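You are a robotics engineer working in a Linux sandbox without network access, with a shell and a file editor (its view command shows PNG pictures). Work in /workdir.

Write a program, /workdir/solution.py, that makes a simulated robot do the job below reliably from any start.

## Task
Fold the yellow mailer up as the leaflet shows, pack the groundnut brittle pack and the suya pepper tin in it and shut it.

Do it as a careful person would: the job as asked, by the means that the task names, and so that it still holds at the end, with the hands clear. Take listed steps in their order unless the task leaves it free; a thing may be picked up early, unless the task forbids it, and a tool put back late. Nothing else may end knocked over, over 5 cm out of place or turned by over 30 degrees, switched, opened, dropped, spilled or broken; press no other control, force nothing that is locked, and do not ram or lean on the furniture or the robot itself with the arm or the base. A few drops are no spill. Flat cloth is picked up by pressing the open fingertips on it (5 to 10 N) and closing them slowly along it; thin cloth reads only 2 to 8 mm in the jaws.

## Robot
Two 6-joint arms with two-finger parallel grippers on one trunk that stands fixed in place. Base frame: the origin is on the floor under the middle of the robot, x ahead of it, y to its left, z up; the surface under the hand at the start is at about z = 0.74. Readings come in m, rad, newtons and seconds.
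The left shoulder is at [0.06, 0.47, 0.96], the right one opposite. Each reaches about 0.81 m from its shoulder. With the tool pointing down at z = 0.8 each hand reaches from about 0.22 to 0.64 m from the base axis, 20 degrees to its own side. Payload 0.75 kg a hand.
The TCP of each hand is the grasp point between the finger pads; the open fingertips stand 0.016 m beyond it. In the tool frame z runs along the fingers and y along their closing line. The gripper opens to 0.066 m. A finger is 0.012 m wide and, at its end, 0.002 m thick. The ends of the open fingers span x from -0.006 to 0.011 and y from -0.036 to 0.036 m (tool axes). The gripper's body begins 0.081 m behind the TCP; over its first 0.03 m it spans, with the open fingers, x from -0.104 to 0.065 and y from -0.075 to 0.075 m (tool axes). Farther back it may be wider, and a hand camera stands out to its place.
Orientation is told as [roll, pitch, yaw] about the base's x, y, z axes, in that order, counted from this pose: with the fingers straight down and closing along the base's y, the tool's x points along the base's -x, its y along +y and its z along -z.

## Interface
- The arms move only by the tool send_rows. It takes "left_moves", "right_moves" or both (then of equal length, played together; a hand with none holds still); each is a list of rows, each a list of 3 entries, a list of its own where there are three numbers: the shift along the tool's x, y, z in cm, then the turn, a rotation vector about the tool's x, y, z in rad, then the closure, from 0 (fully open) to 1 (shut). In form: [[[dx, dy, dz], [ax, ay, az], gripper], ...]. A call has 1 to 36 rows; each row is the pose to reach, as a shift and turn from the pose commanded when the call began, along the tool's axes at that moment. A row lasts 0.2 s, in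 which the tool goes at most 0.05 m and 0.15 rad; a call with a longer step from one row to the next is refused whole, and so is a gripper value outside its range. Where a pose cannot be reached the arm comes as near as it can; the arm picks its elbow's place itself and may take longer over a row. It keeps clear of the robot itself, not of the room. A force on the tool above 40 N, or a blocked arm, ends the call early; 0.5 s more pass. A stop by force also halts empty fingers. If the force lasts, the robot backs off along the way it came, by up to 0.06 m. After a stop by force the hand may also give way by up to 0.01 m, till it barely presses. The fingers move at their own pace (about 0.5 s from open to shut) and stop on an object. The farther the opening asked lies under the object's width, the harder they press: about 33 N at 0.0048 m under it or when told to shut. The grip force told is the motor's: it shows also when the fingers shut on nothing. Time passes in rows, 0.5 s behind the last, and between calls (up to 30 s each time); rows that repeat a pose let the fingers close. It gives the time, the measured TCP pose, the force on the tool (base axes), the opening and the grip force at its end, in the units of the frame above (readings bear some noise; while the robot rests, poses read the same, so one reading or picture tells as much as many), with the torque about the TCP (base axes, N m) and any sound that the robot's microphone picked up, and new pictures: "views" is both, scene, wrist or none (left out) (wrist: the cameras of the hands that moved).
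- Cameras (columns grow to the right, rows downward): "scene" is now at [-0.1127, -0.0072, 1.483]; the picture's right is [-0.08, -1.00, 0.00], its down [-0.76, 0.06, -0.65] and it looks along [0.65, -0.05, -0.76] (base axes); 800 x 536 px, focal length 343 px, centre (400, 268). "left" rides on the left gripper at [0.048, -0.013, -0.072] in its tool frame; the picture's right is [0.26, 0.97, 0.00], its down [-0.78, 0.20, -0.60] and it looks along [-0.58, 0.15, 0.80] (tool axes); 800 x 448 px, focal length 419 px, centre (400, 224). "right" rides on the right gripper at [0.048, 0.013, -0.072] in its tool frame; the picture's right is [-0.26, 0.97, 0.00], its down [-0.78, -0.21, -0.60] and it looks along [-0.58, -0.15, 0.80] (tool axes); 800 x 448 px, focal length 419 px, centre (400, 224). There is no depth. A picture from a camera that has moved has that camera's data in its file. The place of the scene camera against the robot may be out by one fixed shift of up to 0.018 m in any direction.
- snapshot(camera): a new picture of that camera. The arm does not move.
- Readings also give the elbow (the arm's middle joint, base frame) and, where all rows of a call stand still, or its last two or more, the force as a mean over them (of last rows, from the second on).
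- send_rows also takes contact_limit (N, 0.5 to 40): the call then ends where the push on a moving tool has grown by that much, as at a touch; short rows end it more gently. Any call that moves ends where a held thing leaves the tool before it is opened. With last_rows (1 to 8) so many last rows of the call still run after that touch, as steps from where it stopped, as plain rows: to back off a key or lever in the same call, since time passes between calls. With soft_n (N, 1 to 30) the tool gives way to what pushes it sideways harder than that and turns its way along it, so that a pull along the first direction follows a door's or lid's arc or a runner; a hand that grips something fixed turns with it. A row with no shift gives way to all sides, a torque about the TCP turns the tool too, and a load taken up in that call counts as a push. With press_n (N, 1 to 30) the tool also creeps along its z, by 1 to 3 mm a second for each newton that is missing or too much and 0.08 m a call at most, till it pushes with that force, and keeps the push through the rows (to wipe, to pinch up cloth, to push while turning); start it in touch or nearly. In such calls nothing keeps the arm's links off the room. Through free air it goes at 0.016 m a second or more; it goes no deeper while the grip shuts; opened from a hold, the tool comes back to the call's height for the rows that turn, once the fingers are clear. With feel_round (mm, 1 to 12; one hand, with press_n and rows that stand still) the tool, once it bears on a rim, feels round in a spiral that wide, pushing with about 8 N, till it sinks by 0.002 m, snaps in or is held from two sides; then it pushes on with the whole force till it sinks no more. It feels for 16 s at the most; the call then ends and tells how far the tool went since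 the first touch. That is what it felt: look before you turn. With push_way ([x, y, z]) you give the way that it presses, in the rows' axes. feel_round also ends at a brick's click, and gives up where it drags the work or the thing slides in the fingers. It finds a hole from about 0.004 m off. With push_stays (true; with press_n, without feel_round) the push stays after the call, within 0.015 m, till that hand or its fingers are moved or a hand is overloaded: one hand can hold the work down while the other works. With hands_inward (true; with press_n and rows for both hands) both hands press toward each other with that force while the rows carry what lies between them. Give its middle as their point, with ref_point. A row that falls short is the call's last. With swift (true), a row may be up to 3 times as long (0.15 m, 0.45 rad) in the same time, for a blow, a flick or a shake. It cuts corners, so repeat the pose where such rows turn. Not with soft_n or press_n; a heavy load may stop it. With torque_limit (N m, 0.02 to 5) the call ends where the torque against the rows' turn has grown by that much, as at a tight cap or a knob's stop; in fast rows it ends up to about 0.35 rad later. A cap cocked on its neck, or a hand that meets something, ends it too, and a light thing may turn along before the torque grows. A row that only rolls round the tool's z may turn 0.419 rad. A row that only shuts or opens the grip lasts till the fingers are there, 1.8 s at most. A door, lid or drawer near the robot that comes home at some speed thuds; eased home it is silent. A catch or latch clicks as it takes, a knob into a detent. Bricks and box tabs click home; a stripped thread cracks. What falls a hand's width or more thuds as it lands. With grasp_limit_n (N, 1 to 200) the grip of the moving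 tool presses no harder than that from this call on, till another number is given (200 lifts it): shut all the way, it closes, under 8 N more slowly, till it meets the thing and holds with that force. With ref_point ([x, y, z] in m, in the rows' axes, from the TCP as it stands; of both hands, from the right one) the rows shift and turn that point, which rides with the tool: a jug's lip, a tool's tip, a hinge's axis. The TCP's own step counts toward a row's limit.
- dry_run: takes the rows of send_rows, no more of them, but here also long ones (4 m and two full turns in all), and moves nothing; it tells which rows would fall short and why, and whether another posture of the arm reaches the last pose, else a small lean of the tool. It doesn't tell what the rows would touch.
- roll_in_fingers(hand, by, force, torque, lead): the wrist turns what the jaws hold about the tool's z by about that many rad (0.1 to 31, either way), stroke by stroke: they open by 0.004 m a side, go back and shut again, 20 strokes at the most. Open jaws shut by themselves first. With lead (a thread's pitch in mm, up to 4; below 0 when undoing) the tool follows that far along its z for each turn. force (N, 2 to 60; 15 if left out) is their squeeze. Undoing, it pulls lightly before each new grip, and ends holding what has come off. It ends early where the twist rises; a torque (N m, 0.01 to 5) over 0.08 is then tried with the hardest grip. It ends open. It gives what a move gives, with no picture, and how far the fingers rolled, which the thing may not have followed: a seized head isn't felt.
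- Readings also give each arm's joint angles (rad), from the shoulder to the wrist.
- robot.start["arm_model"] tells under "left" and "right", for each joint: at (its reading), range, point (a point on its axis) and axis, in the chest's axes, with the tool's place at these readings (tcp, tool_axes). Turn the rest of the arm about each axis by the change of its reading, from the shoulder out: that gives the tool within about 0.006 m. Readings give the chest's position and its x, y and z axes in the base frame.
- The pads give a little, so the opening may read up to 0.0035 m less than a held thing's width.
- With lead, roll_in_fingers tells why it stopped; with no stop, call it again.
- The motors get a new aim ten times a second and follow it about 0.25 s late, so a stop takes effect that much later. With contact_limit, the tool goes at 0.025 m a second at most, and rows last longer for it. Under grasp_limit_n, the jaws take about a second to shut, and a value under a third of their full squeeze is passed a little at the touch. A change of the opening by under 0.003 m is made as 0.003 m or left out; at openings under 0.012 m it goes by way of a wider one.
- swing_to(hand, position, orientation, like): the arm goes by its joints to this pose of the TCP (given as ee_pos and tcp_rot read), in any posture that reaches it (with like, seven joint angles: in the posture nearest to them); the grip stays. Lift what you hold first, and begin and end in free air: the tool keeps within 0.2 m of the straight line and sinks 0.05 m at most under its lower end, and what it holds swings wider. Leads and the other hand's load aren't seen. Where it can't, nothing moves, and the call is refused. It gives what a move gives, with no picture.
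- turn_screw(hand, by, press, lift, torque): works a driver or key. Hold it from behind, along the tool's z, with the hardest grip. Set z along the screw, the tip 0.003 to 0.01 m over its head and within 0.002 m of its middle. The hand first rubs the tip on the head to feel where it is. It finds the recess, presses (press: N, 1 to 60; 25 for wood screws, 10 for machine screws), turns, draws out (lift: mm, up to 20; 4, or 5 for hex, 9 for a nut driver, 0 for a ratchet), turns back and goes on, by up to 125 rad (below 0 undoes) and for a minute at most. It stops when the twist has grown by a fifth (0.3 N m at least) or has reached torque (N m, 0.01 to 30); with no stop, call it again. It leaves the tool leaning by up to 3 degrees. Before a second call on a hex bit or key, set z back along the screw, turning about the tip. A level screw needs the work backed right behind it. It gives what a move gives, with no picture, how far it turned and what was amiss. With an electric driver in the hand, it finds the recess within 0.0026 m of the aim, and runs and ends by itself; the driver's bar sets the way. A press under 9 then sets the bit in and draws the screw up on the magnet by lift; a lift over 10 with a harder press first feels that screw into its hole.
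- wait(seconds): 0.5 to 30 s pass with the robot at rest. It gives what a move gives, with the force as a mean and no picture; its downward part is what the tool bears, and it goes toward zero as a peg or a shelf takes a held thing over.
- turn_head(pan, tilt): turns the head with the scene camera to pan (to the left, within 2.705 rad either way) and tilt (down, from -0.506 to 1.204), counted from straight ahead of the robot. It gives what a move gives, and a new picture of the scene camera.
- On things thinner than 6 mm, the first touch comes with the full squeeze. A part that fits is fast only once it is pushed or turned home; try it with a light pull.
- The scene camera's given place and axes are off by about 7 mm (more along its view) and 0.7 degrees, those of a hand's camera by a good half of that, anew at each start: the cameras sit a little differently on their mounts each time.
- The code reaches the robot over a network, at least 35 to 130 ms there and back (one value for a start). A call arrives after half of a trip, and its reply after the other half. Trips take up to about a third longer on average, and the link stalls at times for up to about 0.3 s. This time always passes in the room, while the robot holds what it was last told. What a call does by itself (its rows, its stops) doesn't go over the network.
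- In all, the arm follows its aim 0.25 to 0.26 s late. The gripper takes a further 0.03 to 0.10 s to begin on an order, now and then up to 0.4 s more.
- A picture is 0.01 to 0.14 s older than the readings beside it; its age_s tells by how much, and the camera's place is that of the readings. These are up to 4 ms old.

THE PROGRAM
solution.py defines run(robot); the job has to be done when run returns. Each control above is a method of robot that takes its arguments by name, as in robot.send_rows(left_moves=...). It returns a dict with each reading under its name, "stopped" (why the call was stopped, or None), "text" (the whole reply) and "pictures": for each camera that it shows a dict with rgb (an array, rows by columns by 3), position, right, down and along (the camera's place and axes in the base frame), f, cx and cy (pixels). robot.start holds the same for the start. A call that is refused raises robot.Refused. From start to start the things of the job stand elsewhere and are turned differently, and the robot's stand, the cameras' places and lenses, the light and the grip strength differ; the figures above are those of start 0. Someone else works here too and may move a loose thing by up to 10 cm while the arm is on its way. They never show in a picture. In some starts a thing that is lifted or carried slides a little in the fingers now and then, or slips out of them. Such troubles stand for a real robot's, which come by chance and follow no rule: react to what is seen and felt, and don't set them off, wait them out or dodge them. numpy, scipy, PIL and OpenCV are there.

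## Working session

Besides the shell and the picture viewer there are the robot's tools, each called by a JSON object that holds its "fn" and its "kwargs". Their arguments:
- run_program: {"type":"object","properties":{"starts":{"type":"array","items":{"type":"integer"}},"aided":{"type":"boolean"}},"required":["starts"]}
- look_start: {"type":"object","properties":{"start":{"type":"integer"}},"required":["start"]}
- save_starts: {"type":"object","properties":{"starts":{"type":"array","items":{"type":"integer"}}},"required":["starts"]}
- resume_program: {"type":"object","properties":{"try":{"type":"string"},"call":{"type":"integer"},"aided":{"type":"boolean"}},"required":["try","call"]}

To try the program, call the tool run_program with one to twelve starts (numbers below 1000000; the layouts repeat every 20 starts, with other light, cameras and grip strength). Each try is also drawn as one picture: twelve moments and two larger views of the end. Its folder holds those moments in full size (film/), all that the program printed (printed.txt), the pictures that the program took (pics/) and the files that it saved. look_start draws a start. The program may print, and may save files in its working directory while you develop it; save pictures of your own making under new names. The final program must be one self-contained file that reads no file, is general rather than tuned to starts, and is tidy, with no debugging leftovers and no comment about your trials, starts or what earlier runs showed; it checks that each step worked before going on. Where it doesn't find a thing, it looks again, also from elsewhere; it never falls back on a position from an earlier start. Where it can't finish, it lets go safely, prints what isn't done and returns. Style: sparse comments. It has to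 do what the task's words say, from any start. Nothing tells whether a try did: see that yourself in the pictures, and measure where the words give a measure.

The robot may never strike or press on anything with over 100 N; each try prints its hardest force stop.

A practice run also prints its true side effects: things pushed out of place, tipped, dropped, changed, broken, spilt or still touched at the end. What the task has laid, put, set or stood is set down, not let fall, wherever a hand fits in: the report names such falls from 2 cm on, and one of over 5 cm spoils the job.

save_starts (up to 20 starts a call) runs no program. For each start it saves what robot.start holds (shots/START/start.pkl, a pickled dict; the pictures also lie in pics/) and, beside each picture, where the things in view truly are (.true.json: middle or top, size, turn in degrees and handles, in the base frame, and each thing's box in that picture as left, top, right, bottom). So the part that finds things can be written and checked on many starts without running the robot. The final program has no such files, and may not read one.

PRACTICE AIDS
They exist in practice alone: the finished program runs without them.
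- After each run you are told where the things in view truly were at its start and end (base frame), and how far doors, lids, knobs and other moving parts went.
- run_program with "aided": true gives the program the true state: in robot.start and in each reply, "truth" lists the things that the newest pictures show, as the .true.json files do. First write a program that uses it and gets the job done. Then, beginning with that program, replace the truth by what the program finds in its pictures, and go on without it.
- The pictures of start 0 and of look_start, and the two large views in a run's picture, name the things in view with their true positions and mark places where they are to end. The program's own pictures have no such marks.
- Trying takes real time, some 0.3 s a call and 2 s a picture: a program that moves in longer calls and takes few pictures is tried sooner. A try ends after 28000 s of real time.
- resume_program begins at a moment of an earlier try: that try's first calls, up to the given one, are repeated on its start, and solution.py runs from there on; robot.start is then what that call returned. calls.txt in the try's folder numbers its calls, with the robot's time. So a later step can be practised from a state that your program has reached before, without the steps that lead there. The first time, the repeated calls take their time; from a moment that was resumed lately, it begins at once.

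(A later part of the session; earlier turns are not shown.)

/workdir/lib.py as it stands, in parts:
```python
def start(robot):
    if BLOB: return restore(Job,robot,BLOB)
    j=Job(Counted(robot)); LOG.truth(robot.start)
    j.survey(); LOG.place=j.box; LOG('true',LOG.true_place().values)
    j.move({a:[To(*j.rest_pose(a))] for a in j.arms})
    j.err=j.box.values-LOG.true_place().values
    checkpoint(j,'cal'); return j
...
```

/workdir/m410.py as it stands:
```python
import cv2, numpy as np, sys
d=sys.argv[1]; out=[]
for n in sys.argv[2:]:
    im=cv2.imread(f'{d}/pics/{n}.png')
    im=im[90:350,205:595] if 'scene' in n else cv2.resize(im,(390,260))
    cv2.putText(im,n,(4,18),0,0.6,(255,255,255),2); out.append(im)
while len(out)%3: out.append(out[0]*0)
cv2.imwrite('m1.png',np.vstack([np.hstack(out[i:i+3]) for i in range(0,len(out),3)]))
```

View /workdir/m1.png

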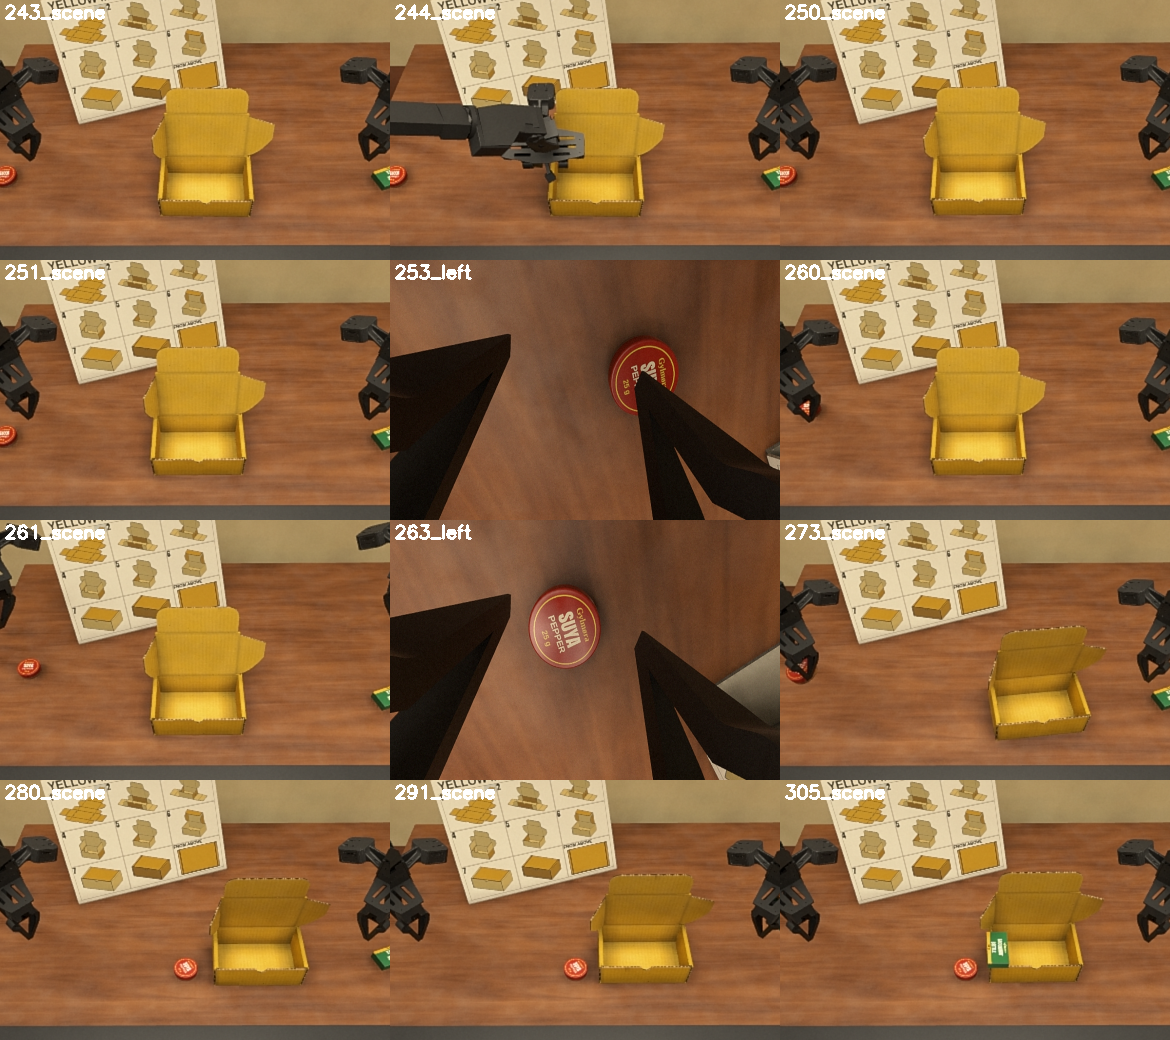

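```bash
cd /workdir && SNAP=0 python3 mk.py 0 7 && cat src/dbg.py && cat mk.py ed.py
```

```text
2031 lines
import pickle, base64, os
SHORT={'base':'base','front wall':'F','back wall':'B','lid':'lid','tuck flap':'tuck','left front ear':'lfe','right front ear':'rfe','left back ear':'lbe','right back ear':'rbe','left outer wall':'lo','left wall top':'lt','left inner wall':'li','right outer wall':'ro','right wall top':'rt','right inner wall':'ri','left lid wing':'lw','right lid wing':'rw'}
class Log:
    def __init__(s): s.seen={}; s.f=None; s.place=None; s.n=0; s.tag=''; s.T={}; s.last=''; s.warn=set(); s.A=None; s.H={}; s.gap={}; s.lim=8
    def __call__(s,*a):
        if s.f is None: s.f=open('log.txt','w')
        print(*a,file=s.f); s.f.flush()
    def truth(s,r):
        for t in r.get('truth',[]) or []: s.T[t['name']]=t
        T=s.T; o=''
        if 'yellow mailer' in T:
            m=T['yellow mailer']; o+='M(%d %d %d)y%d t%d '%(*[round(v*1000) for v in m['centre']],m['yaw'],m['tilt'])
        for k,v in SHORT.items():
            if 'yellow mailer '+k in T:
                a=round(T['yellow mailer '+k]['now'])
                if abs(a-s.seen.get(v,0))>=1: o+='%s=%d '%(v,a); s.seen[v]=a
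        h=o.split('t',1)[0]
        if h==s.last: o=o.split(' ',4)[-1]
        s.last=h; return '# '+o if o else ''
    def angles(s): return s.A if s.A is not None else {'base':s.T['yellow mailer']['tilt'] if s.T else 0,**{k[14:]:v['now'] for k,v in s.T.items() if 'now' in v}}
    def clear(s,arm,p,R,grip):
        H={k:s.place.local(v@R.T+p) for k,v in hand_points(arm.side,grip).items()}; s.H[arm.name]=H
        for k,v in gaps(H,s.angles()).items(): s.gap[arm.name[0]+':'+k]=min(v,s.gap.get(arm.name[0]+':'+k,99))
        if len(s.H)==2:
            from scipy.spatial import cKDTree
            a,b=[np.vstack(list(h.values()))[::3] for h in s.H.values()]; s.gap['hands']=min(s.gap.get('hands',99),cKDTree(a).query(b,distance_upper_bound=60)[0].min()-15)
    def reach(s,arm,q,p,R,grip=1.):
        s.grip=grip
        e=np.linalg.norm(arm.chain(q)[0]-p)
        if e>1 or (q<arm.limits[:,0]+.03).any() or (q>arm.limits[:,1]-.05).any() or q[2]<0.3: s.warn.add('REACH %s %.0f %s'%(arm.name,e,np.round(q,1)))
        P=GB@R.T+p
        d=np.hypot(np.maximum(P[:,0]-172,0),np.maximum(P[:,2]-833,0)).min()
        if d<float(os.environ.get("DK",14)): s.warn.add('DECK %s %.0f'%(arm.name,d))
        if s.place is not None and CLEAR: s.clear(arm,p,R,s.grip)
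        if P[:,2].min()<746: s.warn.add('TABLE %s %.0f'%(arm.name,P[:,2].min()-740))
    def note(s,rig,arms):
        s.reply=r=rig.reply; f=lambda v:' '.join('%.0f'%x for x in v)
        fr=sys._getframe(2)
        while fr.f_code.co_name in('go','go2','both','move','play','play2'): fr=fr.f_back
        t='%d %s:%d '%(getattr(rig.robot,'n',0),fr.f_code.co_name,fr.f_lineno-fr.f_code.co_firstlineno)
        s.place=rig.box; B=s.place.R if s.place else np.eye(3); c=s.place.origin if s.place else 0
        for a in arms:
            if fr.f_code.co_name in('rest','survey'): continue
            p=a.pose()[0]; t+='|%s p(%s) e(%s) F(%s) w%.0f '%(a.name[0].upper(),f((p-c)@B),f((p-a.aim[0])@B),f(vec(*r[a.name+'_wrist_force'])@B),a.width)
        if r.get('stopped'): t+='STOP '+str(r['stopped'])[:200]
        ex=[l for l in r['text'].split('\n') if not l.startswith(('left_','right_','clock','chest','head','left joints','right joints','stop'))]
        t+=' '.join('%s=%.0f'%(k,v) for k,v in s.gap.items() if v<(2 if 'fing' in k else s.lim)); s.gap={}
        if s.warn: t+=' '+' '.join({w[:4]:w for w in sorted(s.warn,reverse=True)}.values()); s.warn=set()
        s(t,' '.join(ex)[:200],s.truth(r))
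    def snap(s,job):
        if SNAP: s('snap',s.truth(job.robot.snapshot(camera='scene')))
    def surveyed(s,job):
        s.err=job.box.values-s.true_place().values if s.T else 0*Z
        s('surveyed',job.box.values,'err',s.err,'head',job.head*[1,1,1,57,57,57],[np.degrees(a.offset) for a in job.arms])
    def looked(s,job,found,views,unsure):
        t='  look%d %s'%(len(views),s.fit); s.fit=''
        if s.T: a=s.angles(); pickle.dump((job.box.values,job.angles,unsure,[(v.R,v.t,v.zoom,v.f,v.centre,cv2.imencode('.png',v.rgb)[1]) for v in views],s.true_place().values+s.err,a),open('look_%03d.pkl'%job.robot.n,'wb'))
        if not found: return s(t+'NOTHING')
        P,A=found; t+='(%.0f %.0f %.0f) '%tuple(P.values)
        if s.T:
            d=P.values-s.true_place().values-s.err; t+='d(%.1f %.1f %.1f) '%(*(np.r_[d[:2],0]@P.R)[:2],(d[2]+180)%360-180)
        s(t+' '.join('%s=%.0f'%(SHORT[k],A[k])+('/%.0f'%a[k] if s.T else '') for k in unsure))
    def found(s,good,share,place=None):
        t='  %s %s %s share %.2f '%(sys._getframe(1).f_code.co_name,good.name[-4:],(place or good.place).values.round(),share); m=s.T.get(good.name[4:])
        if m:
            d=(place or good.place).values-[m['centre'][0]*1000,m['centre'][1]*1000,m['yaw']]-s.err; t+='d(%.1f %.1f %.0f) z%.0f tilt%d'%(d[0],d[1],0 if good.round else (d[2]+90)%180-90,m['centre'][2]*1000-749,m['tilt'])
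        s(t)
    def prepare(s,robot):
        if BLOB: Rig.__init__=lambda job,robot: job.__dict__.update(robot=robot,reply=robot.start)
        return robot
    def begin(s,job):
        robot=job.robot; s.err=0*Z
        if BLOB:
            n,st,s.T,s.err=pickle.loads(base64.b64decode(BLOB)); job.__dict__.update(st); job.robot=Counted(robot,n); job.pictures={}; job.__dict__.setdefault('rolled',set()); job.__dict__.setdefault('curled',set()); job.__dict__.setdefault('cameras','scene'); job.angles.setdefault('base',0); job.__dict__.setdefault('flap_missed',False)
        else: job.robot=Counted(robot); s.truth(robot.start)
        return job
    def mark(s,job,name):
        st={k:v for k,v in job.__dict__.items() if k not in('robot','reply','pictures')}
        if isinstance(job.robot,Counted): pickle.dump((job.robot.n,st,s.T,s.err),open('state_%s.pkl'%name,'wb')); s('== checkpoint',name,'call',job.robot.n,'t',job.reply['clock'],'clicks',job.clicks)
    def side(s,arm,tag):
        if s.T:
            a=s.angles(); o,t,i=[a[arm.name+k] for k in(' outer wall',' wall top',' inner wall')]
            s('    tab',tag,'w%.1f g%.0f'%(arm.width,s.reply[arm.name+'_gripper_force']),o,t,i,'X %.2f z %.2f'%(98.2+65.1*cos(o)+6.8*cos(o+t)+63.9*cos(o+t+i),1.5+65.1*sin(o)+6.8*sin(o+t)+63.9*sin(o+t+i)-1.7))
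    def skip(s,job,number):
        if EXP:
            if not number: experiment(job)
            return True
        if FIRST<number<=LAST+1: s.mark(job,number)
        return not FIRST<=number<=LAST
    def true_place(s):
        m=s.T['yellow mailer']; return Place(m['centre'][0]*1000,m['centre'][1]*1000,m['yaw'])
LOG=Log()
GB=np.array([(x,y,z) for xs,ys,zs in (((-24,24),(-75,75),(-81,-112)),((41,63),(-25,25),(-69,-91)),((-104,-60),(-25,25),(-105,-160))) for x in xs for y in ys for z in zs],float)
np.set_printoptions(precision=2,suppress=True,linewidth=200)


class Counted:
    def __init__(s,robot,n=0): s._r=robot; s.n=n; s.start=robot.start; s.Refused=robot.Refused
    def __getattr__(s,k):
        f=getattr(s._r,k)
        def g(**kw):
            r=f(**kw); s.n+=1
            if k in('snapshot','turn_head'):
                for t in r.get('truth',[]) or []: LOG.T[t['name']]=t
            return r
        return g
import sys,types
def _reg():
    m=types.ModuleType('sol'); sys.modules['sol']=m
    for k,v in list(globals().items()):
        if isinstance(v,type) and k in ('Arm','Place','Good'): v.__module__='sol'; setattr(m,k,v)



def _box(x,y,z,st=9):
    g=[np.linspace(a,b,max(2,int(abs(b-a)/st)+1)) for a,b in (x,y,z)]
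    P=np.stack(np.meshgrid(*g),-1).reshape(-1,3)
    return P[sum((P[:,i]==g[i][0])|(P[:,i]==g[i][-1]) for i in range(3))>0]
_HP={}
def hand_points(side,grip):
    k=(side,round(grip,1))
    if k not in _HP:
        F=[]
        for z in np.arange(6,-81,-6.):
            f=min(1,(16-z)/65); P=_box((-2-22*f,8+18*f),(6*f,2.2+26*f),(z,z),6)+[0,33*(1-k[1]),0]; F+=[P,P*[1,-1,1]]
        _HP[k]={'fing':np.vstack(F),'rail':_box((-24,24),(-75,75),(-112,-81)),'cam':_box((24,63),(-14*side-11,-14*side+11),(-91,-69)),
                'hous':np.r_[_box((-104,-60),(-25,25),(-160,-105)),_box((-60,-24),(-15,15),(-150,-115))],'wrist':_box((-28,28),(-30,30),(-215,-112),14)}
    return _HP[k]
_SD={}
def gaps(H,angles):
    if not _SD:
        for n,pn in PANELS.items():
            m=np.zeros((700,700),np.uint8); cv2.fillPoly(m,[np.int32(np.round(np.array(pn[3])+[350,250]))],1); _SD[n]=cv2.distanceTransform(1-m,cv2.DIST_L2,5)
    out={}
    for n,(R,t) in fold(angles).items():
        for k,P in H.items():
            Q=(P-t)@R; ij=np.clip(np.int32(Q[:,:2]+[350.5,250.5]),0,699)
            d=np.hypot(_SD[n][ij[:,1],ij[:,0]],np.maximum(abs(Q[:,2]-1.5)-1.5,0)).min()
            if k!='fing' or d<2 and LOG.A is not None: out[k+'/'+SHORT.get(n,n)]=d
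    return out
# mk.py exp MARK runprefix file.py | mk.py final | mk.py [first last [runprefix]]  -> solution.py   (env SNAP=0 leaves the extra snapshots out)
import sys,glob,base64,os,re
F=['a_core','b_vision','b2_fit','b3_goods','c_task','d_fold','e_pack','f_run']
S={f:open(f'/workdir/src/{f}.py').read().strip('\n')+'\n\n\n' for f in F+['dbg']}
def build(first=0,last=8,blob='',snap=1,clear=0,exp=''):
    return S['a_core']+S['dbg']+''.join(S[f] for f in F[1:])+exp+'\nEXP=%d\n'%bool(exp)+'_reg()\nFIRST,LAST,SNAP,CLEAR=%d,%d,%d,%d\nBLOB=%r\n'%(first,last,snap,clear,blob)
if __name__=='__main__':
    a=sys.argv[1:]
    if a==['final']: out=''.join(l for l in ''.join(S[f] for f in F).splitlines(True) if '#DBG' not in l).rstrip('\n')+'\n'
    elif a[0]=='exp':
        R=sorted(glob.glob('runs/'+a[2]+'*'))[-1]; print(R,[l for l in open(R+'/log.txt') if l.startswith('== checkpoint %s '%a[1])])
        out=build(0,0,base64.b64encode(open(f'{R}/state_{a[1]}.pkl','rb').read()).decode(),exp=open(a[3]).read())
    else:
        first,last=(int(a[0]),int(a[1])) if a else (0,8); blob=''
        if first:
            R=sorted(glob.glob('runs/'+a[2]+'*'))[-1]; blob=base64.b64encode(open(f'{R}/state_{first}.pkl','rb').read()).decode()
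            print(R,[l for l in open(R+'/log.txt') if l.startswith('== checkpoint %d '%first)])
        out=build(first,last,blob,int(os.environ.get('SNAP',1)))
    open('solution.py','w').write(out); compile(out,'s','exec'); print(out.count('\n'),'lines')
def sub(p,*pairs):
    p='/workdir/src/'+p+'.py'; s=open(p).read()
    for a,b in zip(pairs[::2],pairs[1::2]):
        assert s.count(a)>=1,(p,a)
        s=s.replace(a,b)
    open(p,'w').write(s)
def method(p,name,text):
    import re
    p='/workdir/src/'+p+'.py'; s=open(p).read()
    m=re.search(r'^( *)def %s\(.*?(?=^\1(def |@)|^\S|\Z)'%name,s,re.S|re.M); assert m,name
    old=m.group(0); tail=old[len(old.rstrip('\n')):]
    open(p,'w').write(s[:m.start()]+(text.strip('\n')+tail if text else '')+s[m.end():])
```

{"fn": "run_program", "kwargs": {"starts": [410], "aided": true}}

```text
start 410: the program ran to its end; ended at 600 s after 224 calls; force stops 1, the hardest at 40 N; side effects: none; picture: runs/102_start410/film.png
truly, at the start (base frame, m): yellow mailer middle [0.324, -0.113, 0.741], turned -106.0 degrees; groundnut brittle pack middle [0.439, -0.325, 0.749], turned 133.0 degrees; yellow mailer inside top [0.328, -0.114, 0.743], turned -106.0 degrees; suya pepper tin middle [0.427, 0.196, 0.749], turned -99.0 degrees; yellow mailer right back ear middle [0.376, -0.255, 0.741], turned to 0.0 degrees (shut 90.0, open 0.0); yellow mailer left wall top middle [0.371, 0.047, 0.741], turned to 0.0 degrees (shut 90.0, open 0.0); yellow mailer left inner wall middle [0.381, 0.081, 0.741], turned to 0.0 degrees (shut 90.0, open 0.0); yellow mailer left outer wall middle [0.361, 0.012, 0.741], turned to -0.0 degrees (shut 90.0, open 0.0); yellow mailer right outer wall middle [0.287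, -0.239, 0.741], turned to -0.0 degrees (shut 90.0, open 0.0); yellow mailer right wall top middle [0.277, -0.273, 0.741], turned to 0.0 degrees (shut 90.0, open 0.0); yellow mailer left front ear middle [0.271, 0.028, 0.741], turned to -0.0 degrees (shut 90.0, open 0.0); yellow mailer right lid wing middle [0.467, -0.271, 0.741], turned to 0.0 degrees (shut 90.0, open 0.0); yellow mailer right inner wall middle [0.267, -0.307, 0.741], turned to 0.0 degrees (shut 90.0, open 0.0); yellow mailer back wall middle [0.412, -0.139, 0.741], turned to -0.0 degrees (shut 90.0, open 0.0); yellow mailer left back ear middle [0.445, -0.022, 0.741], turned to 0.0 degrees (shut 90.0, open 0.0); yellow mailer lid middle [0.498, -0.164, 0.741], turned to -0.0 degrees (shut 90.0, open 0.0)
truly, at the end (base frame, m): yellow mailer middle [0.355, -0.015, 0.741], turned -89.0 degrees; groundnut brittle pack middle [0.363, -0.053, 0.752], turned -179.0 degrees; yellow mailer inside top [0.359, -0.015, 0.743], turned -89.0 degrees; suya pepper tin middle [0.359, 0.014, 0.752], turned -149.0 degrees; yellow mailer right lid wing middle [0.432, -0.125, 0.863], turned to 0.3 degrees (shut 90.0, open 0.0); yellow mailer left lid wing middle [0.428, 0.098, 0.862], turned to -1.3 degrees (shut 90.0, open 0.0); yellow mailer right wall top middle [0.357, -0.11, 0.807], turned to 80.6 degrees (shut 90.0, open 0.0); yellow mailer right outer wall middle [0.357, -0.114, 0.774], turned to 89.6 degrees (shut 90.0, open 0.0); yellow mailer left wall top middle [0.353, 0.08, 0.807], turned to 83.4 degrees (shut 90.0, open 0.0); yellow mailer right inner wall middle [0.357, -0.107, 0.776], turned to 98.7 degrees (shut 90.0, open 0.0); yellow mailer left outer wall middle [0.353, 0.083, 0.774], turned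 to 89.6 degrees (shut 90.0, open 0.0); yellow mailer left inner wall middle [0.353, 0.076, 0.775], turned to 96.0 degrees (shut 90.0, open 0.0); yellow mailer tuck flap middle [0.453, -0.013, 0.945], turned to -1.4 degrees (shut 90.0, open 0.0); yellow mailer lid middle [0.43, -0.014, 0.862], turned to -14.4 degrees (shut 90.0, open 0.0); yellow mailer front wall middle [0.296, -0.017, 0.774], turned to 89.2 degrees (shut 90.0, open 0.0); yellow mailer back wall middle [0.415, -0.014, 0.774], turned to 89.3 degrees (shut 90.0, open 0.0)
truly, parts that move: yellow mailer right back ear turns from 90 (shut) to 0 (open) degrees: 0 at the start, 0 to 168.5 on the way, 89.5 at the end; yellow mailer left wall top turns from 90 (shut) to 0 (open) degrees: 0 at the start, -0.1 to 98.3 on the way, 83.4 at the end; yellow mailer left inner wall turns from 90 (shut) to 0 (open) degrees: 0 at the start, 0 to 104.8 on the way, 96 at the end; yellow mailer left outer wall turns from 90 (shut) to 0 (open) degrees: -0 at the start, -0 to 90.5 on the way, 89.6 at the end; yellow mailer right outer wall turns from 90 (shut) to 0 (open) degrees: -0 at the start, -0.1 to 90.4 on the way, 89.6 at the end; yellow mailer right wall top turns from 90 (shut) to 0 (open) degrees: 0 at the start, -0.1 to 99.2 on the way, 80.6 at the end; yellow mailer left front ear turns from 90 (shut) to 0 (open) degrees: -0 at the start, -22.3 to 170.7 on the way, 89.5 at the end; yellow mailer right lid wing turns from 90 (shut) to 0 (open) degrees: 0 at the start, 0 to 0.3 on the way, 0.3 at the end
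The mailer is folded, packed and shut.
```

```bash
cd /workdir && python3 m410.py runs/101_start410 135_scene 147_scene 159_scene 165_scene 200_scene 217_scene 218_scene 227_scene 243_scene; sed -n '120,222p' runs/101_start410/calls.txt | awk '{printf "%s:%s:%s ", $1,$2,substr($4,1,4)}' | fold -w 200; echo; ./lgs 102_start410 | sed -n '/checkpoint 5/,/checkpoint 7/p' | cut -c1-190
```

```text
120:317.6:send 121:317.8:dry_ 122:321.8:send 123:323.6:send 124:325.0:send 125:326.0:send 126:329.1:send 127:330.7:send 128:330.8:dry_ 129:334.9:send 130:336.6:send 131:338.6:send 132:342.6:send 133:3
47.0:send 134:350.5:send 135:353.3:send 136:357.5:send 137:360.8:send 138:363.0:send 139:364.8:send 140:367.0:send 141:370.8:send 142:373.4:send 143:375.2:send 144:378.4:send 145:380.2:send 146:381.6:
send 147:383.2:send 148:384.9:send 149:405.5:wait 150:410.3:send 151:412.1:send 152:413.5:send 153:416.1:send 154:417.9:send 155:419.7:send 156:421.1:send 157:423.1:send 158:424.9:send 159:426.7:send 
160:428.7:send 161:431.4:send 162:433.2:send 163:435.0:send 164:436.4:send 165:438.8:send 166:440.9:send 167:442.7:send 168:444.1:send 169:446.7:send 170:448.7:send 171:450.3:send 172:452.9:send 173:4
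55.0:swin 174:456.4:send 175:459.2:send 176:462.5:send 177:464.3:send 178:466.7:send 179:468.3:send 180:469.9:send 181:490.5:wait 182:495.3:send 183:497.1:send 184:498.5:send 185:501.1:send 186:502.9:
send 187:504.7:send 188:506.2:send 189:508.0:send 190:512.1:send 191:514.6:send 192:516.1:send 193:517.7:send 194:519.1:send 195:522.2:send 196:524.4:send 197:526.2:send 198:528.2:send 199:532.0:send 
200:534.6:send 201:536.4:send 202:539.6:send 203:541.4:send 204:542.8:send 205:544.5:send 206:565.0:wait 207:569.9:send 208:571.7:send 209:573.1:send 210:575.1:send 211:576.9:send 212:578.9:send 213:5
80.4:send 214:582.2:send 215:584.2:send 216:586.7:send 217:588.2:send 218:589.8:send 219:591.2:send 220:593.0:send 221:594.2:send 222:596.3:send 
== checkpoint 5 call 126 t 337.6 clicks 0
127 pin:4 |L p(-78 -25 136) e(0 1 -1) F(-5 -2 1) w0   
128 pin:6 |L p(-40 24 11) e(-2 -0 -1) F(-5 -2 3) w0   
129 pin:7 |L p(-38 27 6) e(-0 3 1) F(-6 -4 26) w0   # M(354 -14 741)y-88 t0 
130 raise_back_wall:11 |R p(119 81 123) e(-1 -1 0) F(4 -7 -1) w28   
131 raise_back_wall:12 |R p(96 91 37) e(1 -1 -0) F(1 -0 2) w28   
132 pinch_card:1 |R p(95 90 35) e(-0 -2 -3) F(4 -5 2) w2   
arc 0.0 9 61.0
134 raise_back_wall:17 |R p(96 42 45) e(1 -1 -2) F(-0 2 6) w2   # M(354 -14 741)y-89 t0 B=60 rbe=90 
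135 raise_back_wall:24 |R p(95 71 46) e(-0 -1 -2) F(6 -5 0) w2   # M(354 -14 741)y-88 t0 B=27 
136 raise_back_wall:25 |R p(95 72 46) e(-0 -0 -2) F(4 -3 1) w27   # B=23 rbe=89 
137 raise_back_wall:26 |R p(93 75 88) e(-2 1 1) F(0 0 -4) w27   
  look1 r0 q0.93 o0.87 (358 -10 -88) d(1.0 0.5 -0.1) B=23/23
138 raise_back_wall:12 |R p(96 77 46) e(1 1 -1) F(-1 1 3) w27   
139 pinch_card:1 |R p(95 74 44) e(-0 -1 -3) F(3 -4 2) w2   
arc 22.60603941346856 14 88.60603941346857
141 raise_back_wall:17 |R p(95 25 36) e(0 1 1) F(-0 2 9) w2  DECK right 11  # M(353 -15 741)y-89 t0 B=85 rfe=92 rbe=90 
142 raise_back_wall:24 |R p(96 60 48) e(1 0 -3) F(6 -4 -2) w2   # B=39 rbe=89 
143 raise_back_wall:25 |R p(96 59 48) e(1 -0 -3) F(2 -3 -0) w27   # B=35 
144 raise_back_wall:26 |R p(94 64 90) e(-1 2 0) F(-1 1 -4) w27   
  look1 r0 q0.89 o0.87 (356 -11 -89) d(0.7 0.0 0.1) B=35/35
145 raise_back_wall:12 |R p(95 67 50) e(0 2 1) F(-1 1 3) w27   
146 pinch_card:1 |R p(95 66 48) e(-0 1 -2) F(3 -5 1) w2   
arc 35.40821330748725 18 94.0
148 raise_back_wall:17 |R p(95 20 33) e(-0 -0 1) F(-0 2 11) w2  DECK right 11  # M(352 -15 741)y-90 t0 B=92 rbe=90 
149 raise_back_wall:21 |R p(95 21 33) e(0 -0 1) F(1 -0 24) w2  DECK right 11  
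150 unpin:2 |L p(-81 -26 118) e(-0 1 1) F(6 3 -4) w0   
152 bend_lid_back:4 |L p(-30 33 222) e(-0 1 -2) F(-7 -3 -1) w0   
153 bend_lid_back:5 |L p(-31 140 200) e(-1 1 -1) F(-8 -7 -0) w0   # lid=-35 tuck=-4 
154 bend_lid_back:7 |L p(-149 18 223) e(1 1 -1) F(6 3 -1) w0   # lid=-15 tuck=-2 
  look1 r0 q0.93 o0.88 (357 -11 -90) d(1.2 1.5 0.8) B=94/92 lid=-17/-15
== checkpoint flap_left call 155 t 405.5 clicks 0
156 scoop_side:5 |L p(-254 19 6) e(-2 -1 -1) F(-1 -4 3) w66   
157 scoop_side:6 |R p(94 19 44) e(-1 -1 -1) F(-6 2 -2) w2  DECK right 11  # M(350 -14 751)y-89 t6 F=87 B=86 rfe=91 ro=2 
158 scoop_side:8 |L p(-211 19 23) e(-1 -1 -2) F(1 5 -6) w66   # M(352 -15 751)y-89 t6 lo=4 lt=2 li=2 
159 scoop_side:9 |R p(92 22 33) e(-2 1 1) F(7 -3 22) w2  DECK right 11  # M(352 -14 742)y-89 t0 B=92 rbe=91 lo=10 lt=5 li=4 ro=1 
160 scoop_side:11 |L p(-71 -2 103) e(1 -2 -3) F(-8 -5 2) w66   # lo=90 lt=23 li=17 lw=-2 
161 scoop_side:15 |L p(-249 -1 80) e(1 -1 -0) F(3 6 -4) w66   # M(352 -14 741)y-89 t0 lt=8 li=4 lw=-1 
  look2 r0 q0.92 o0.90 (357 -10 -89) d(0.9 1.5 0.7) lo=44/90 lt=11/8
162 roll_side:5 |L p(-228 -6 70) e(-0 -1 0) F(-1 -4 3) w60   # lo=44 
163 roll_side:6 |L p(-97 -7 86) e(3 -2 1) F(-5 -5 2) w60   # lo=89 
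164 roll_side:12 |L p(-82 -6 78) e(0 -1 -2) F(-10 -5 7) w60   # lo=90 lt=48 li=15 lw=-5 
165 roll_side:13 |L p(-80 -7 71) e(3 -2 -1) F(-1 -2 14) w62   # lt=64 lw=-1 
166 nod:3 |R p(94 20 33) e(-2 -1 -2) F(-1 1 1) w2   # rbe=90 lo=88 lt=79 li=14 
167 roll_side:16 |L p(-81 -5 56) e(1 -0 -4) F(0 -1 13) w62   # M(352 -15 742)y-89 t0 B=91 lfe=90 lbe=90 lo=89 lt=98 li=38 
169 roll_side:19 |L p(-72 -7 14) e(4 -2 2) F(4 1 4) w30   # M(353 -13 743)y-89 t1 F=88 B=90 li=63 
== checkpoint left call 169 t 458.5 clicks 0
170 seat_tabs:7 |L p(-94 -4 16) e(-1 1 -1) F(6 3 -7) w8   # M(355 -14 744)y-89 t1 F=87 B=89 lo=90 lt=75 li=105 ro=0 
    tab pinch w8.3 g33 89.8 75.4 104.8 X 91.85 z 2.74
171 seat_tabs:9 |L p(-95 -5 17) e(-2 0 -0) F(8 3 -5) w9   # M(354 -13 744)y-89 t1 lt=76 ro=1 
172 seat_tabs:10 |L p(-95 -5 12) e(-1 0 -1) F(-2 -2 9) w9  heard: click, click # M(354 -14 743)y-89 t1 B=90 lt=81 li=100 
    tab stroke w9.0 g6 89.7 80.6 99.7 X 91.84 z 2.14
173 seat_tabs:12 |L p(-96 -5 16) e(-2 0 -2) F(6 3 -5) w22   # F=88 B=89 li=99 
174 seat_tabs:17 |R p(93 23 37) e(-3 2 2) F(2 -1 -3) w27   # M(354 -14 741)y-89 t0 rbe=89 ro=0 
175 seat_tabs:18 |R p(95 -42 125) e(0 1 1) F(-7 2 -3) w27   
176 seat_tabs:19 |L p(-95 -49 102) e(-1 1 0) F(7 3 -4) w30   # lid=-14 
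177 rest:3   # tuck=-1 
  look1 r0 q0.91 o0.91 (359 -9 -89) d(0.2 1.8 0.1) 
== checkpoint 6 call 177 t 475.2 clicks 2
178 grip_side:3 |L p(-93 -9 114) e(1 -1 -1) F(-6 -4 1) w33   
179 grip_side:5 |L p(-94 -9 48) e(0 -1 -0) F(2 0 3) w33   
180 grip_side:6 |L p(-94 -8 47) e(-0 -0 -1) F(-1 -0 6) w8   # M(354 -14 742)y-89 t1 
181 second_side:2 |L p(-94 -8 47) e(0 -0 -1) F(-3 -3 20) w8   # M(354 -14 743)y-89 t1 lt=82 
== checkpoint flap_right call 181 t 482.3 clicks 2
182 scoop_side:5 |R p(253 19 8) e(1 -1 1) F(0 -4 4) w64   
183 scoop_side:6 |L p(-95 -9 59) e(-1 -1 -2) F(8 4 -4) w8   # M(354 -16 760)y-89 t4 
184 scoop_side:8 |R p(210 19 25) e(1 -1 -0) F(-1 6 -6) w64   # ro=2 
185 scoop_side:9 |L p(-94 -8 47) e(0 -0 -1) F(-7 -4 17) w8   # M(355 -14 745)y-88 t2 li=98 ro=8 rt=4 ri=3 
186 scoop_side:11 |R p(72 -2 104) e(-0 -2 -2) F(8 -3 3) w64   # M(355 -15 744)y-89 t1 rbe=90 ro=90 rt=25 ri=13 
187 scoop_side:15 |R p(249 -0 81) e(-1 -0 1) F(-2 5 -6) w64   # M(355 -15 743)y-89 t1 ro=44 rt=9 ri=1 
  look2 r0 q0.90 o0.91 (361 -9 -88) d(-1.2 2.8 1.0) ro=43/44 rt=10/9
188 roll_side:5 |R p(228 -5 72) e(-0 0 2) F(2 -4 2) w60   # rbe=89 
189 roll_side:6 |R p(98 -6 86) e(-2 -1 1) F(4 -4 3) w60   # rbe=90 ro=90 
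190 roll_side:12 |R p(82 -6 77) e(0 -1 -3) F(8 -4 5) w60   # M(355 -15 742)y-89 t0 rt=52 ri=10 
191 roll_side:13 |R p(84 -6 64) e(1 -1 -8) F(1 -0 8) w60   # M(355 -15 741)y-89 t0 rbe=89 ro=86 rt=95 
192 roll_side:16 |R p(82 -7 53) e(0 -2 -8) F(-0 -2 11) w61   # rfe=89 ro=89 rt=98 ri=38 
194 roll_side:19 |R p(72 -5 15) e(-4 0 3) F(-3 1 5) w30   # rfe=90 rbe=90 ro=90 rt=99 ri=60 
== checkpoint right call 194 t 533.4 clicks 2
195 seat_tabs:7 |R p(96 -5 17) e(3 0 -0) F(-8 5 -7) w8   # M(355 -15 743)y-89 t1 lt=83 li=97 rt=71 ri=109 
    tab pinch w8.3 g32 89.9 71.3 108.9 X 91.99 z 3.19
196 seat_tabs:9 |R p(96 -5 17) e(3 0 -0) F(-7 4 -4) w9   
197 seat_tabs:10 |R p(96 -5 12) e(2 0 -1) F(2 0 8) w9  heard: click, click # M(355 -15 741)y-89 t0 rt=80 ri=100 
    tab stroke w9.2 g6 89.7 80.5 99.8 X 91.84 z 2.16
198 seat_tabs:12 |R p(98 -6 16) e(4 -1 -2) F(-4 2 -4) w22   # M(355 -15 742)y-89 t0 F=89 rt=81 ri=99 
199 seat_tabs:17 |L p(-92 -7 47) e(2 1 -1) F(2 1 0) w27   # M(355 -15 741)y-89 t0 li=96 
200 seat_tabs:18 |L p(-96 -50 151) e(2 -1 1) F(-0 0 -4) w27   
201 seat_tabs:19 |R p(93 -49 102) e(-1 0 1) F(-7 3 -3) w30   
  look1 r0 q0.86 o0.90 (361 -11 -89) d(0.8 2.5 0.4) 
== checkpoint 7 call 202 t 547.7 clicks 4
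```

View /workdir/m1.png

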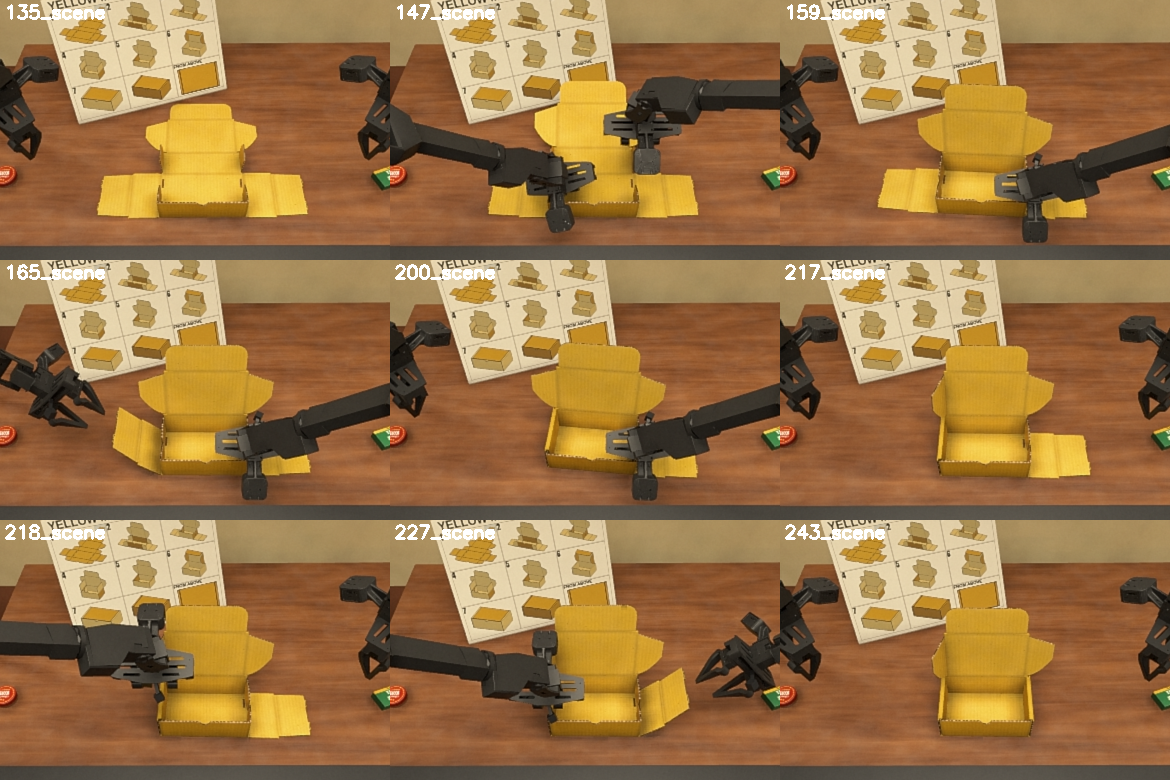

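```bash
cd /workdir && cat > solution.py <<'E'
def run(robot):
    r = robot.snapshot(camera="scene")
    for k in ("left", "right"):
        print(k, robot.start[k + "_ee_pos"], robot.start[k + "_gripper_width"], robot.start[k + "_wrist_force"])
    print(robot.start.get("stopped"))
    print(" ".join("%s=%.0f" % ("".join(w[0] for w in t["name"].split()[2:]), t["now"]) for t in r["truth"] if "now" in t))
    print([(t["centre"], t["yaw"], t["tilt"]) for t in r["truth"] if t["name"] == "yellow mailer"])
E
sed -n '/^class Rig/,$p' src/a_core.py; sed -n '/^class Arm/,/^class Rig/p' src/a_core.py | grep -n "def "
```

```text
class Rig:
    """Both arms and the calls that move them."""

    def __init__(self, robot):
        self.robot = robot
        self.left, self.right = self.arms = Arm("left", robot.start), Arm("right", robot.start)
        self.reply, self.pictures, self.clicks = robot.start, {}, 0

    def take(self, reply):
        self.reply, self.pictures = reply, dict(reply.get("pictures") or {})
        self.clicks += str(reply.get("heard")).count("click")
        for arm in self.arms:
            arm.read(reply)

    def swing(self, arm, p, R):
        """Goes to a pose by the joints, which also makes the commanded pose known again after a stop."""
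        q = arm.solve(p - R @ arm.tip(), R, POSTURE)
        told = arm.chain(q - arm.offset)[:2]
        self.take(self.robot.swing_to(hand=arm.name, position=(told[0] / 1000).tolist(),
                                      like=np.insert(q, 2, 0).tolist(),
                                      orientation=Rotation.from_matrix(told[1] @ DOWN).as_euler("xyz").tolist()))
        arm.told, arm.q, arm.lean, arm.load = told, q, np.zeros(6), np.zeros(3)
        LOG.note(self, [arm])  #DBG

    def free_poses(self, arm, poses):
        """How many of these poses, each with its load, the robot would go through before its own body is in the way."""
        model = copy(arm)
        rows = [model.row(*model.order(model.solve(p - R @ arm.tip(), R, model.q), load), arm.grip)
                for p, R, load in poses]
        short = re.search(r"fall short: row (\d+)", self.robot.dry_run(**{arm.name + "_moves": rows})["text"])
        return int(short[1]) - 1 if short else len(poses)

    def wait(self, seconds):
        if seconds:
            self.take(self.robot.wait(seconds=seconds))

    def move(self, paths, step=25.0, swivel=6.5, rest=0, views="none", **options):
        """Leads the arms together through their waypoints, at so many mm and degrees a row."""
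        rows = {arm: [] for arm in paths}
        now = {arm: (*arm.aim, arm.grip, arm.load) for arm in paths}
        for i in range(max(map(len, paths.values()))):
            goal = {arm: tuple(old if new is None else new for old, new in zip(now[arm], path[i].values))
                    if i < len(path) else now[arm] for arm, path in paths.items()}
            spin = {arm: rotv(goal[arm][1] @ now[arm][1].T) for arm in paths}
            count = 1
            for arm in paths:
                angle = np.linalg.norm(spin[arm])
                way = np.linalg.norm(goal[arm][0] - now[arm][0]) + angle * np.linalg.norm(arm.tip())
                way += abs(goal[arm][2] - now[arm][2]) * 25
                way += np.linalg.norm(goal[arm][3] - now[arm][3]) * 2
                count = max(count, int(np.ceil(max(way / step, np.degrees(angle) / swivel) - 1e-3)))
            for arm in paths:
                for f in np.arange(1, count + 1) / count:
                    p, grip, load = (now[arm][k] + f * (goal[arm][k] - now[arm][k]) for k in (0, 2, 3))
                    R = rotm(spin[arm] * f) @ now[arm][1]
                    q = arm.solve(p - R @ arm.tip(grip), R, arm.q)
                    LOG.reach(arm, q, p - R @ arm.tip(grip), R, grip)  #DBG
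                    rows[arm].append((*arm.order(q, load), float(np.clip(grip, 0, 1))))
            now = goal
        self.play({arm: rows[arm] + rows[arm][-1:] * rest for arm in paths}, views, **options)

    def play(self, rows, views, **options):
        """Sends commanded poses. Card that slides off an open, pushing hand stops a call too, but is no mishap."""
        rows = within_limits({arm: [(*arm.told, arm.grip)] + rows[arm] for arm in rows})
        total = min(map(len, rows.values()))
        for first in range(0, total, 36):
            moves = {}
            for arm in rows:
                moves[arm.name + "_moves"] = [arm.row(*row) for row in rows[arm][first:first + 36]]
                *arm.told, arm.grip = rows[arm][first:first + 36][-1]
            if first + 36 >= total and views != "none":
                options["views"] = views
            self.take(self.robot.send_rows(**moves, **options))
            LOG.note(self, list(rows))  #DBG
            stop = self.reply["stopped"]
            slid = re.search(r"row (\d+) \((left|right) hand\): the held thing left", stop or "")
            if slid:
                held = {arm: rows.get(arm, [(*arm.told, arm.grip)] * total) for arm in self.arms}
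                remaining = {arm: held[arm][min(first + int(slid[1]), total) - 1:] for arm in self.arms}
                if remaining[getattr(self, slid[2])][0][2] < 0.99:
                    for arm in self.arms:
                        arm.told, arm.grip = copy(arm).give_way(), remaining[arm][0][2]
                    return self.play(remaining, views)
            short = [arm for arm in rows if re.search(arm.name + r" hand out of reach.*short by (?!0\.0 m)",
                                                      self.reply["text"])]
            if stop or short:
                for arm in self.arms if stop else short:
                    arm.give_way()
                raise Stopped(stop or "out of reach")

    def go(self, arm, *waypoints, **options):
        self.move({arm: waypoints}, **options)
4:    def __init__(self, name, start):
26:    def read(self, reply):
33:    def holds(self):
36:    def choose_finger(self, R, direction):
40:    def give_way(self):
46:    def chain(self, q):
55:    def solve(self, p, R, q):
67:    def tip(self, grip=None):
71:    def pose(self, q=None):
77:    def aim(self):
80:    def reach(self, p, R):
84:    def misread(self, p):
90:    def slanted(self, p):
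96:    def oriented(self, heading, along, across):
102:    def camera(self, joints):
106:    def order(self, q, load):
117:    def row(self, p, R, grip):
126:    def __init__(self, p=None, R=None, grip=None, load=None):
130:def within_limits(rows):
```

{"fn": "resume_program", "kwargs": {"try": "101_start410", "call": 150, "aided": true}}

```text
start 410: the program ran to its end; ended at 410 s after 1 calls; force stops 0; side effects: parcel right back ear is still touched; parcel left side is still touched; parcel left inner is still touched; parcel front is still touched; picture: runs/103_start410/film.png
truly, at the start (base frame, m): yellow mailer middle [0.324, -0.113, 0.741], turned -106.0 degrees; groundnut brittle pack middle [0.439, -0.325, 0.749], turned 133.0 degrees; yellow mailer inside top [0.328, -0.114, 0.743], turned -106.0 degrees; suya pepper tin middle [0.427, 0.196, 0.749], turned -99.0 degrees; yellow mailer right back ear middle [0.376, -0.255, 0.741], turned to 0.0 degrees (shut 90.0, open 0.0); yellow mailer left wall top middle [0.371, 0.047, 0.741], turned to 0.0 degrees (shut 90.0, open 0.0); yellow mailer left inner wall middle [0.381, 0.081, 0.741], turned to 0.0 degrees (shut 90.0, open 0.0); yellow mailer left outer wall middle [0.361, 0.012, 0.741], turned to -0.0 degrees (shut 90.0, open 0.0); yellow mailer right outer wall middle [0.287, -0.239, 0.741], turned to -0.0 degrees (shut 90.0, open 0.0); yellow mailer right wall top middle [0.277, -0.273, 0.741], turned to 0.0 degrees (shut 90.0, open 0.0); yellow mailer left front ear middle [0.271, 0.028, 0.741], turned to -0.0 degrees (shut 90.0, open 0.0); yellow mailer right lid wing middle [0.467, -0.271, 0.741], turned to 0.0 degrees (shut 90.0, open 0.0); yellow mailer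 right inner wall middle [0.267, -0.307, 0.741], turned to 0.0 degrees (shut 90.0, open 0.0); yellow mailer back wall middle [0.412, -0.139, 0.741], turned to -0.0 degrees (shut 90.0, open 0.0); yellow mailer left back ear middle [0.445, -0.022, 0.741], turned to 0.0 degrees (shut 90.0, open 0.0); yellow mailer lid middle [0.498, -0.164, 0.741], turned to -0.0 degrees (shut 90.0, open 0.0)
truly, at the end (base frame, m): yellow mailer middle [0.365, -0.016, 0.748], turned -93.0 degrees; groundnut brittle pack middle [0.394, -0.463, 0.749], turned 110.0 degrees; yellow mailer inside top [0.369, -0.016, 0.75], turned -93.0 degrees; suya pepper tin middle [0.396, 0.453, 0.749], turned -89.0 degrees; yellow mailer left inner wall middle [0.368, 0.067, 0.781], turned to 73.6 degrees (shut 90.0, open 0.0); yellow mailer left outer wall middle [0.369, 0.084, 0.778], turned to 89.6 degrees (shut 90.0, open 0.0); yellow mailer right back ear middle [0.394, -0.112, 0.787], turned to 87.1 degrees (shut 90.0, open 0.0); yellow mailer right front ear middle [0.322, -0.109, 0.783], turned to 86.0 degrees (shut 90.0, open 0.0); yellow mailer left wall top middle [0.366, 0.082, 0.81], turned to 88.4 degrees (shut 90.0, open 0.0); yellow mailer right outer wall middle [0.358, -0.146, 0.753], turned to 0.3 degrees (shut 90.0, open 0.0); yellow mailer left back ear middle [0.404, 0.078, 0.781], turned to 90.9 degrees (shut 90.0, open 0.0); yellow mailer right wall top middle [0.356, -0.182, 0.754], turned to -0.1 degrees (shut 90.0, open 0.0); yellow mailer front wall middle [0.301, -0.011, 0.776], turned to 84.1 degrees (shut 90.0, open 0.0); yellow mailer right inner wall middle [0.354, -0.217, 0.755], turned to 0.1 degrees (shut 90.0, open 0.0); yellow mailer right lid wing middle [0.432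, -0.126, 0.877], turned to 0.0 degrees (shut 90.0, open 0.0); yellow mailer back wall middle [0.426, -0.018, 0.785], turned to 83.9 degrees (shut 90.0, open 0.0)
truly, parts that move: yellow mailer right back ear turns from 90 (shut) to 0 (open) degrees: 0 at the start, 0 to 164.3 on the way, 87.1 at the end; yellow mailer left wall top turns from 90 (shut) to 0 (open) degrees: 0 at the start, -0.1 to 98 on the way, 88.4 at the end; yellow mailer left inner wall turns from 90 (shut) to 0 (open) degrees: 0 at the start, 0 to 73.6 on the way, 73.6 at the end; yellow mailer left outer wall turns from 90 (shut) to 0 (open) degrees: -0 at the start, -0 to 90.4 on the way, 89.6 at the end; yellow mailer right outer wall turns from 90 (shut) to 0 (open) degrees: -0 at the start, -0 to 2.7 on the way, 0.3 at the end; yellow mailer right wall top turns from 90 (shut) to 0 (open) degrees: 0 at the start, -0.1 to 1 on the way, -0.1 at the end; yellow mailer left front ear turns from 90 (shut) to 0 (open) degrees: -0 at the start, -23.2 to 169.5 on the way, 89.5 at the end; yellow mailer right lid wing turns from 90 (shut) to 0 (open) degrees: 0 at the start, 0 to 0 on the way, 0 at the end
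left [0.3551, 0.0821, 0.7665] 0.0298 [1.3, -1.8, 4.1]
right [0.3638, -0.1102, 0.7901] 0.002 [-0.1, 0.2, -0.6]
None
liw=74 low=90 rbe=87 lwt=88 row=0 lbe=91 rwt=-0 fw=84 riw=0 rlw=0 bw=84 llw=1
[([0.365, -0.016, 0.748], -93.0, 4)]
```

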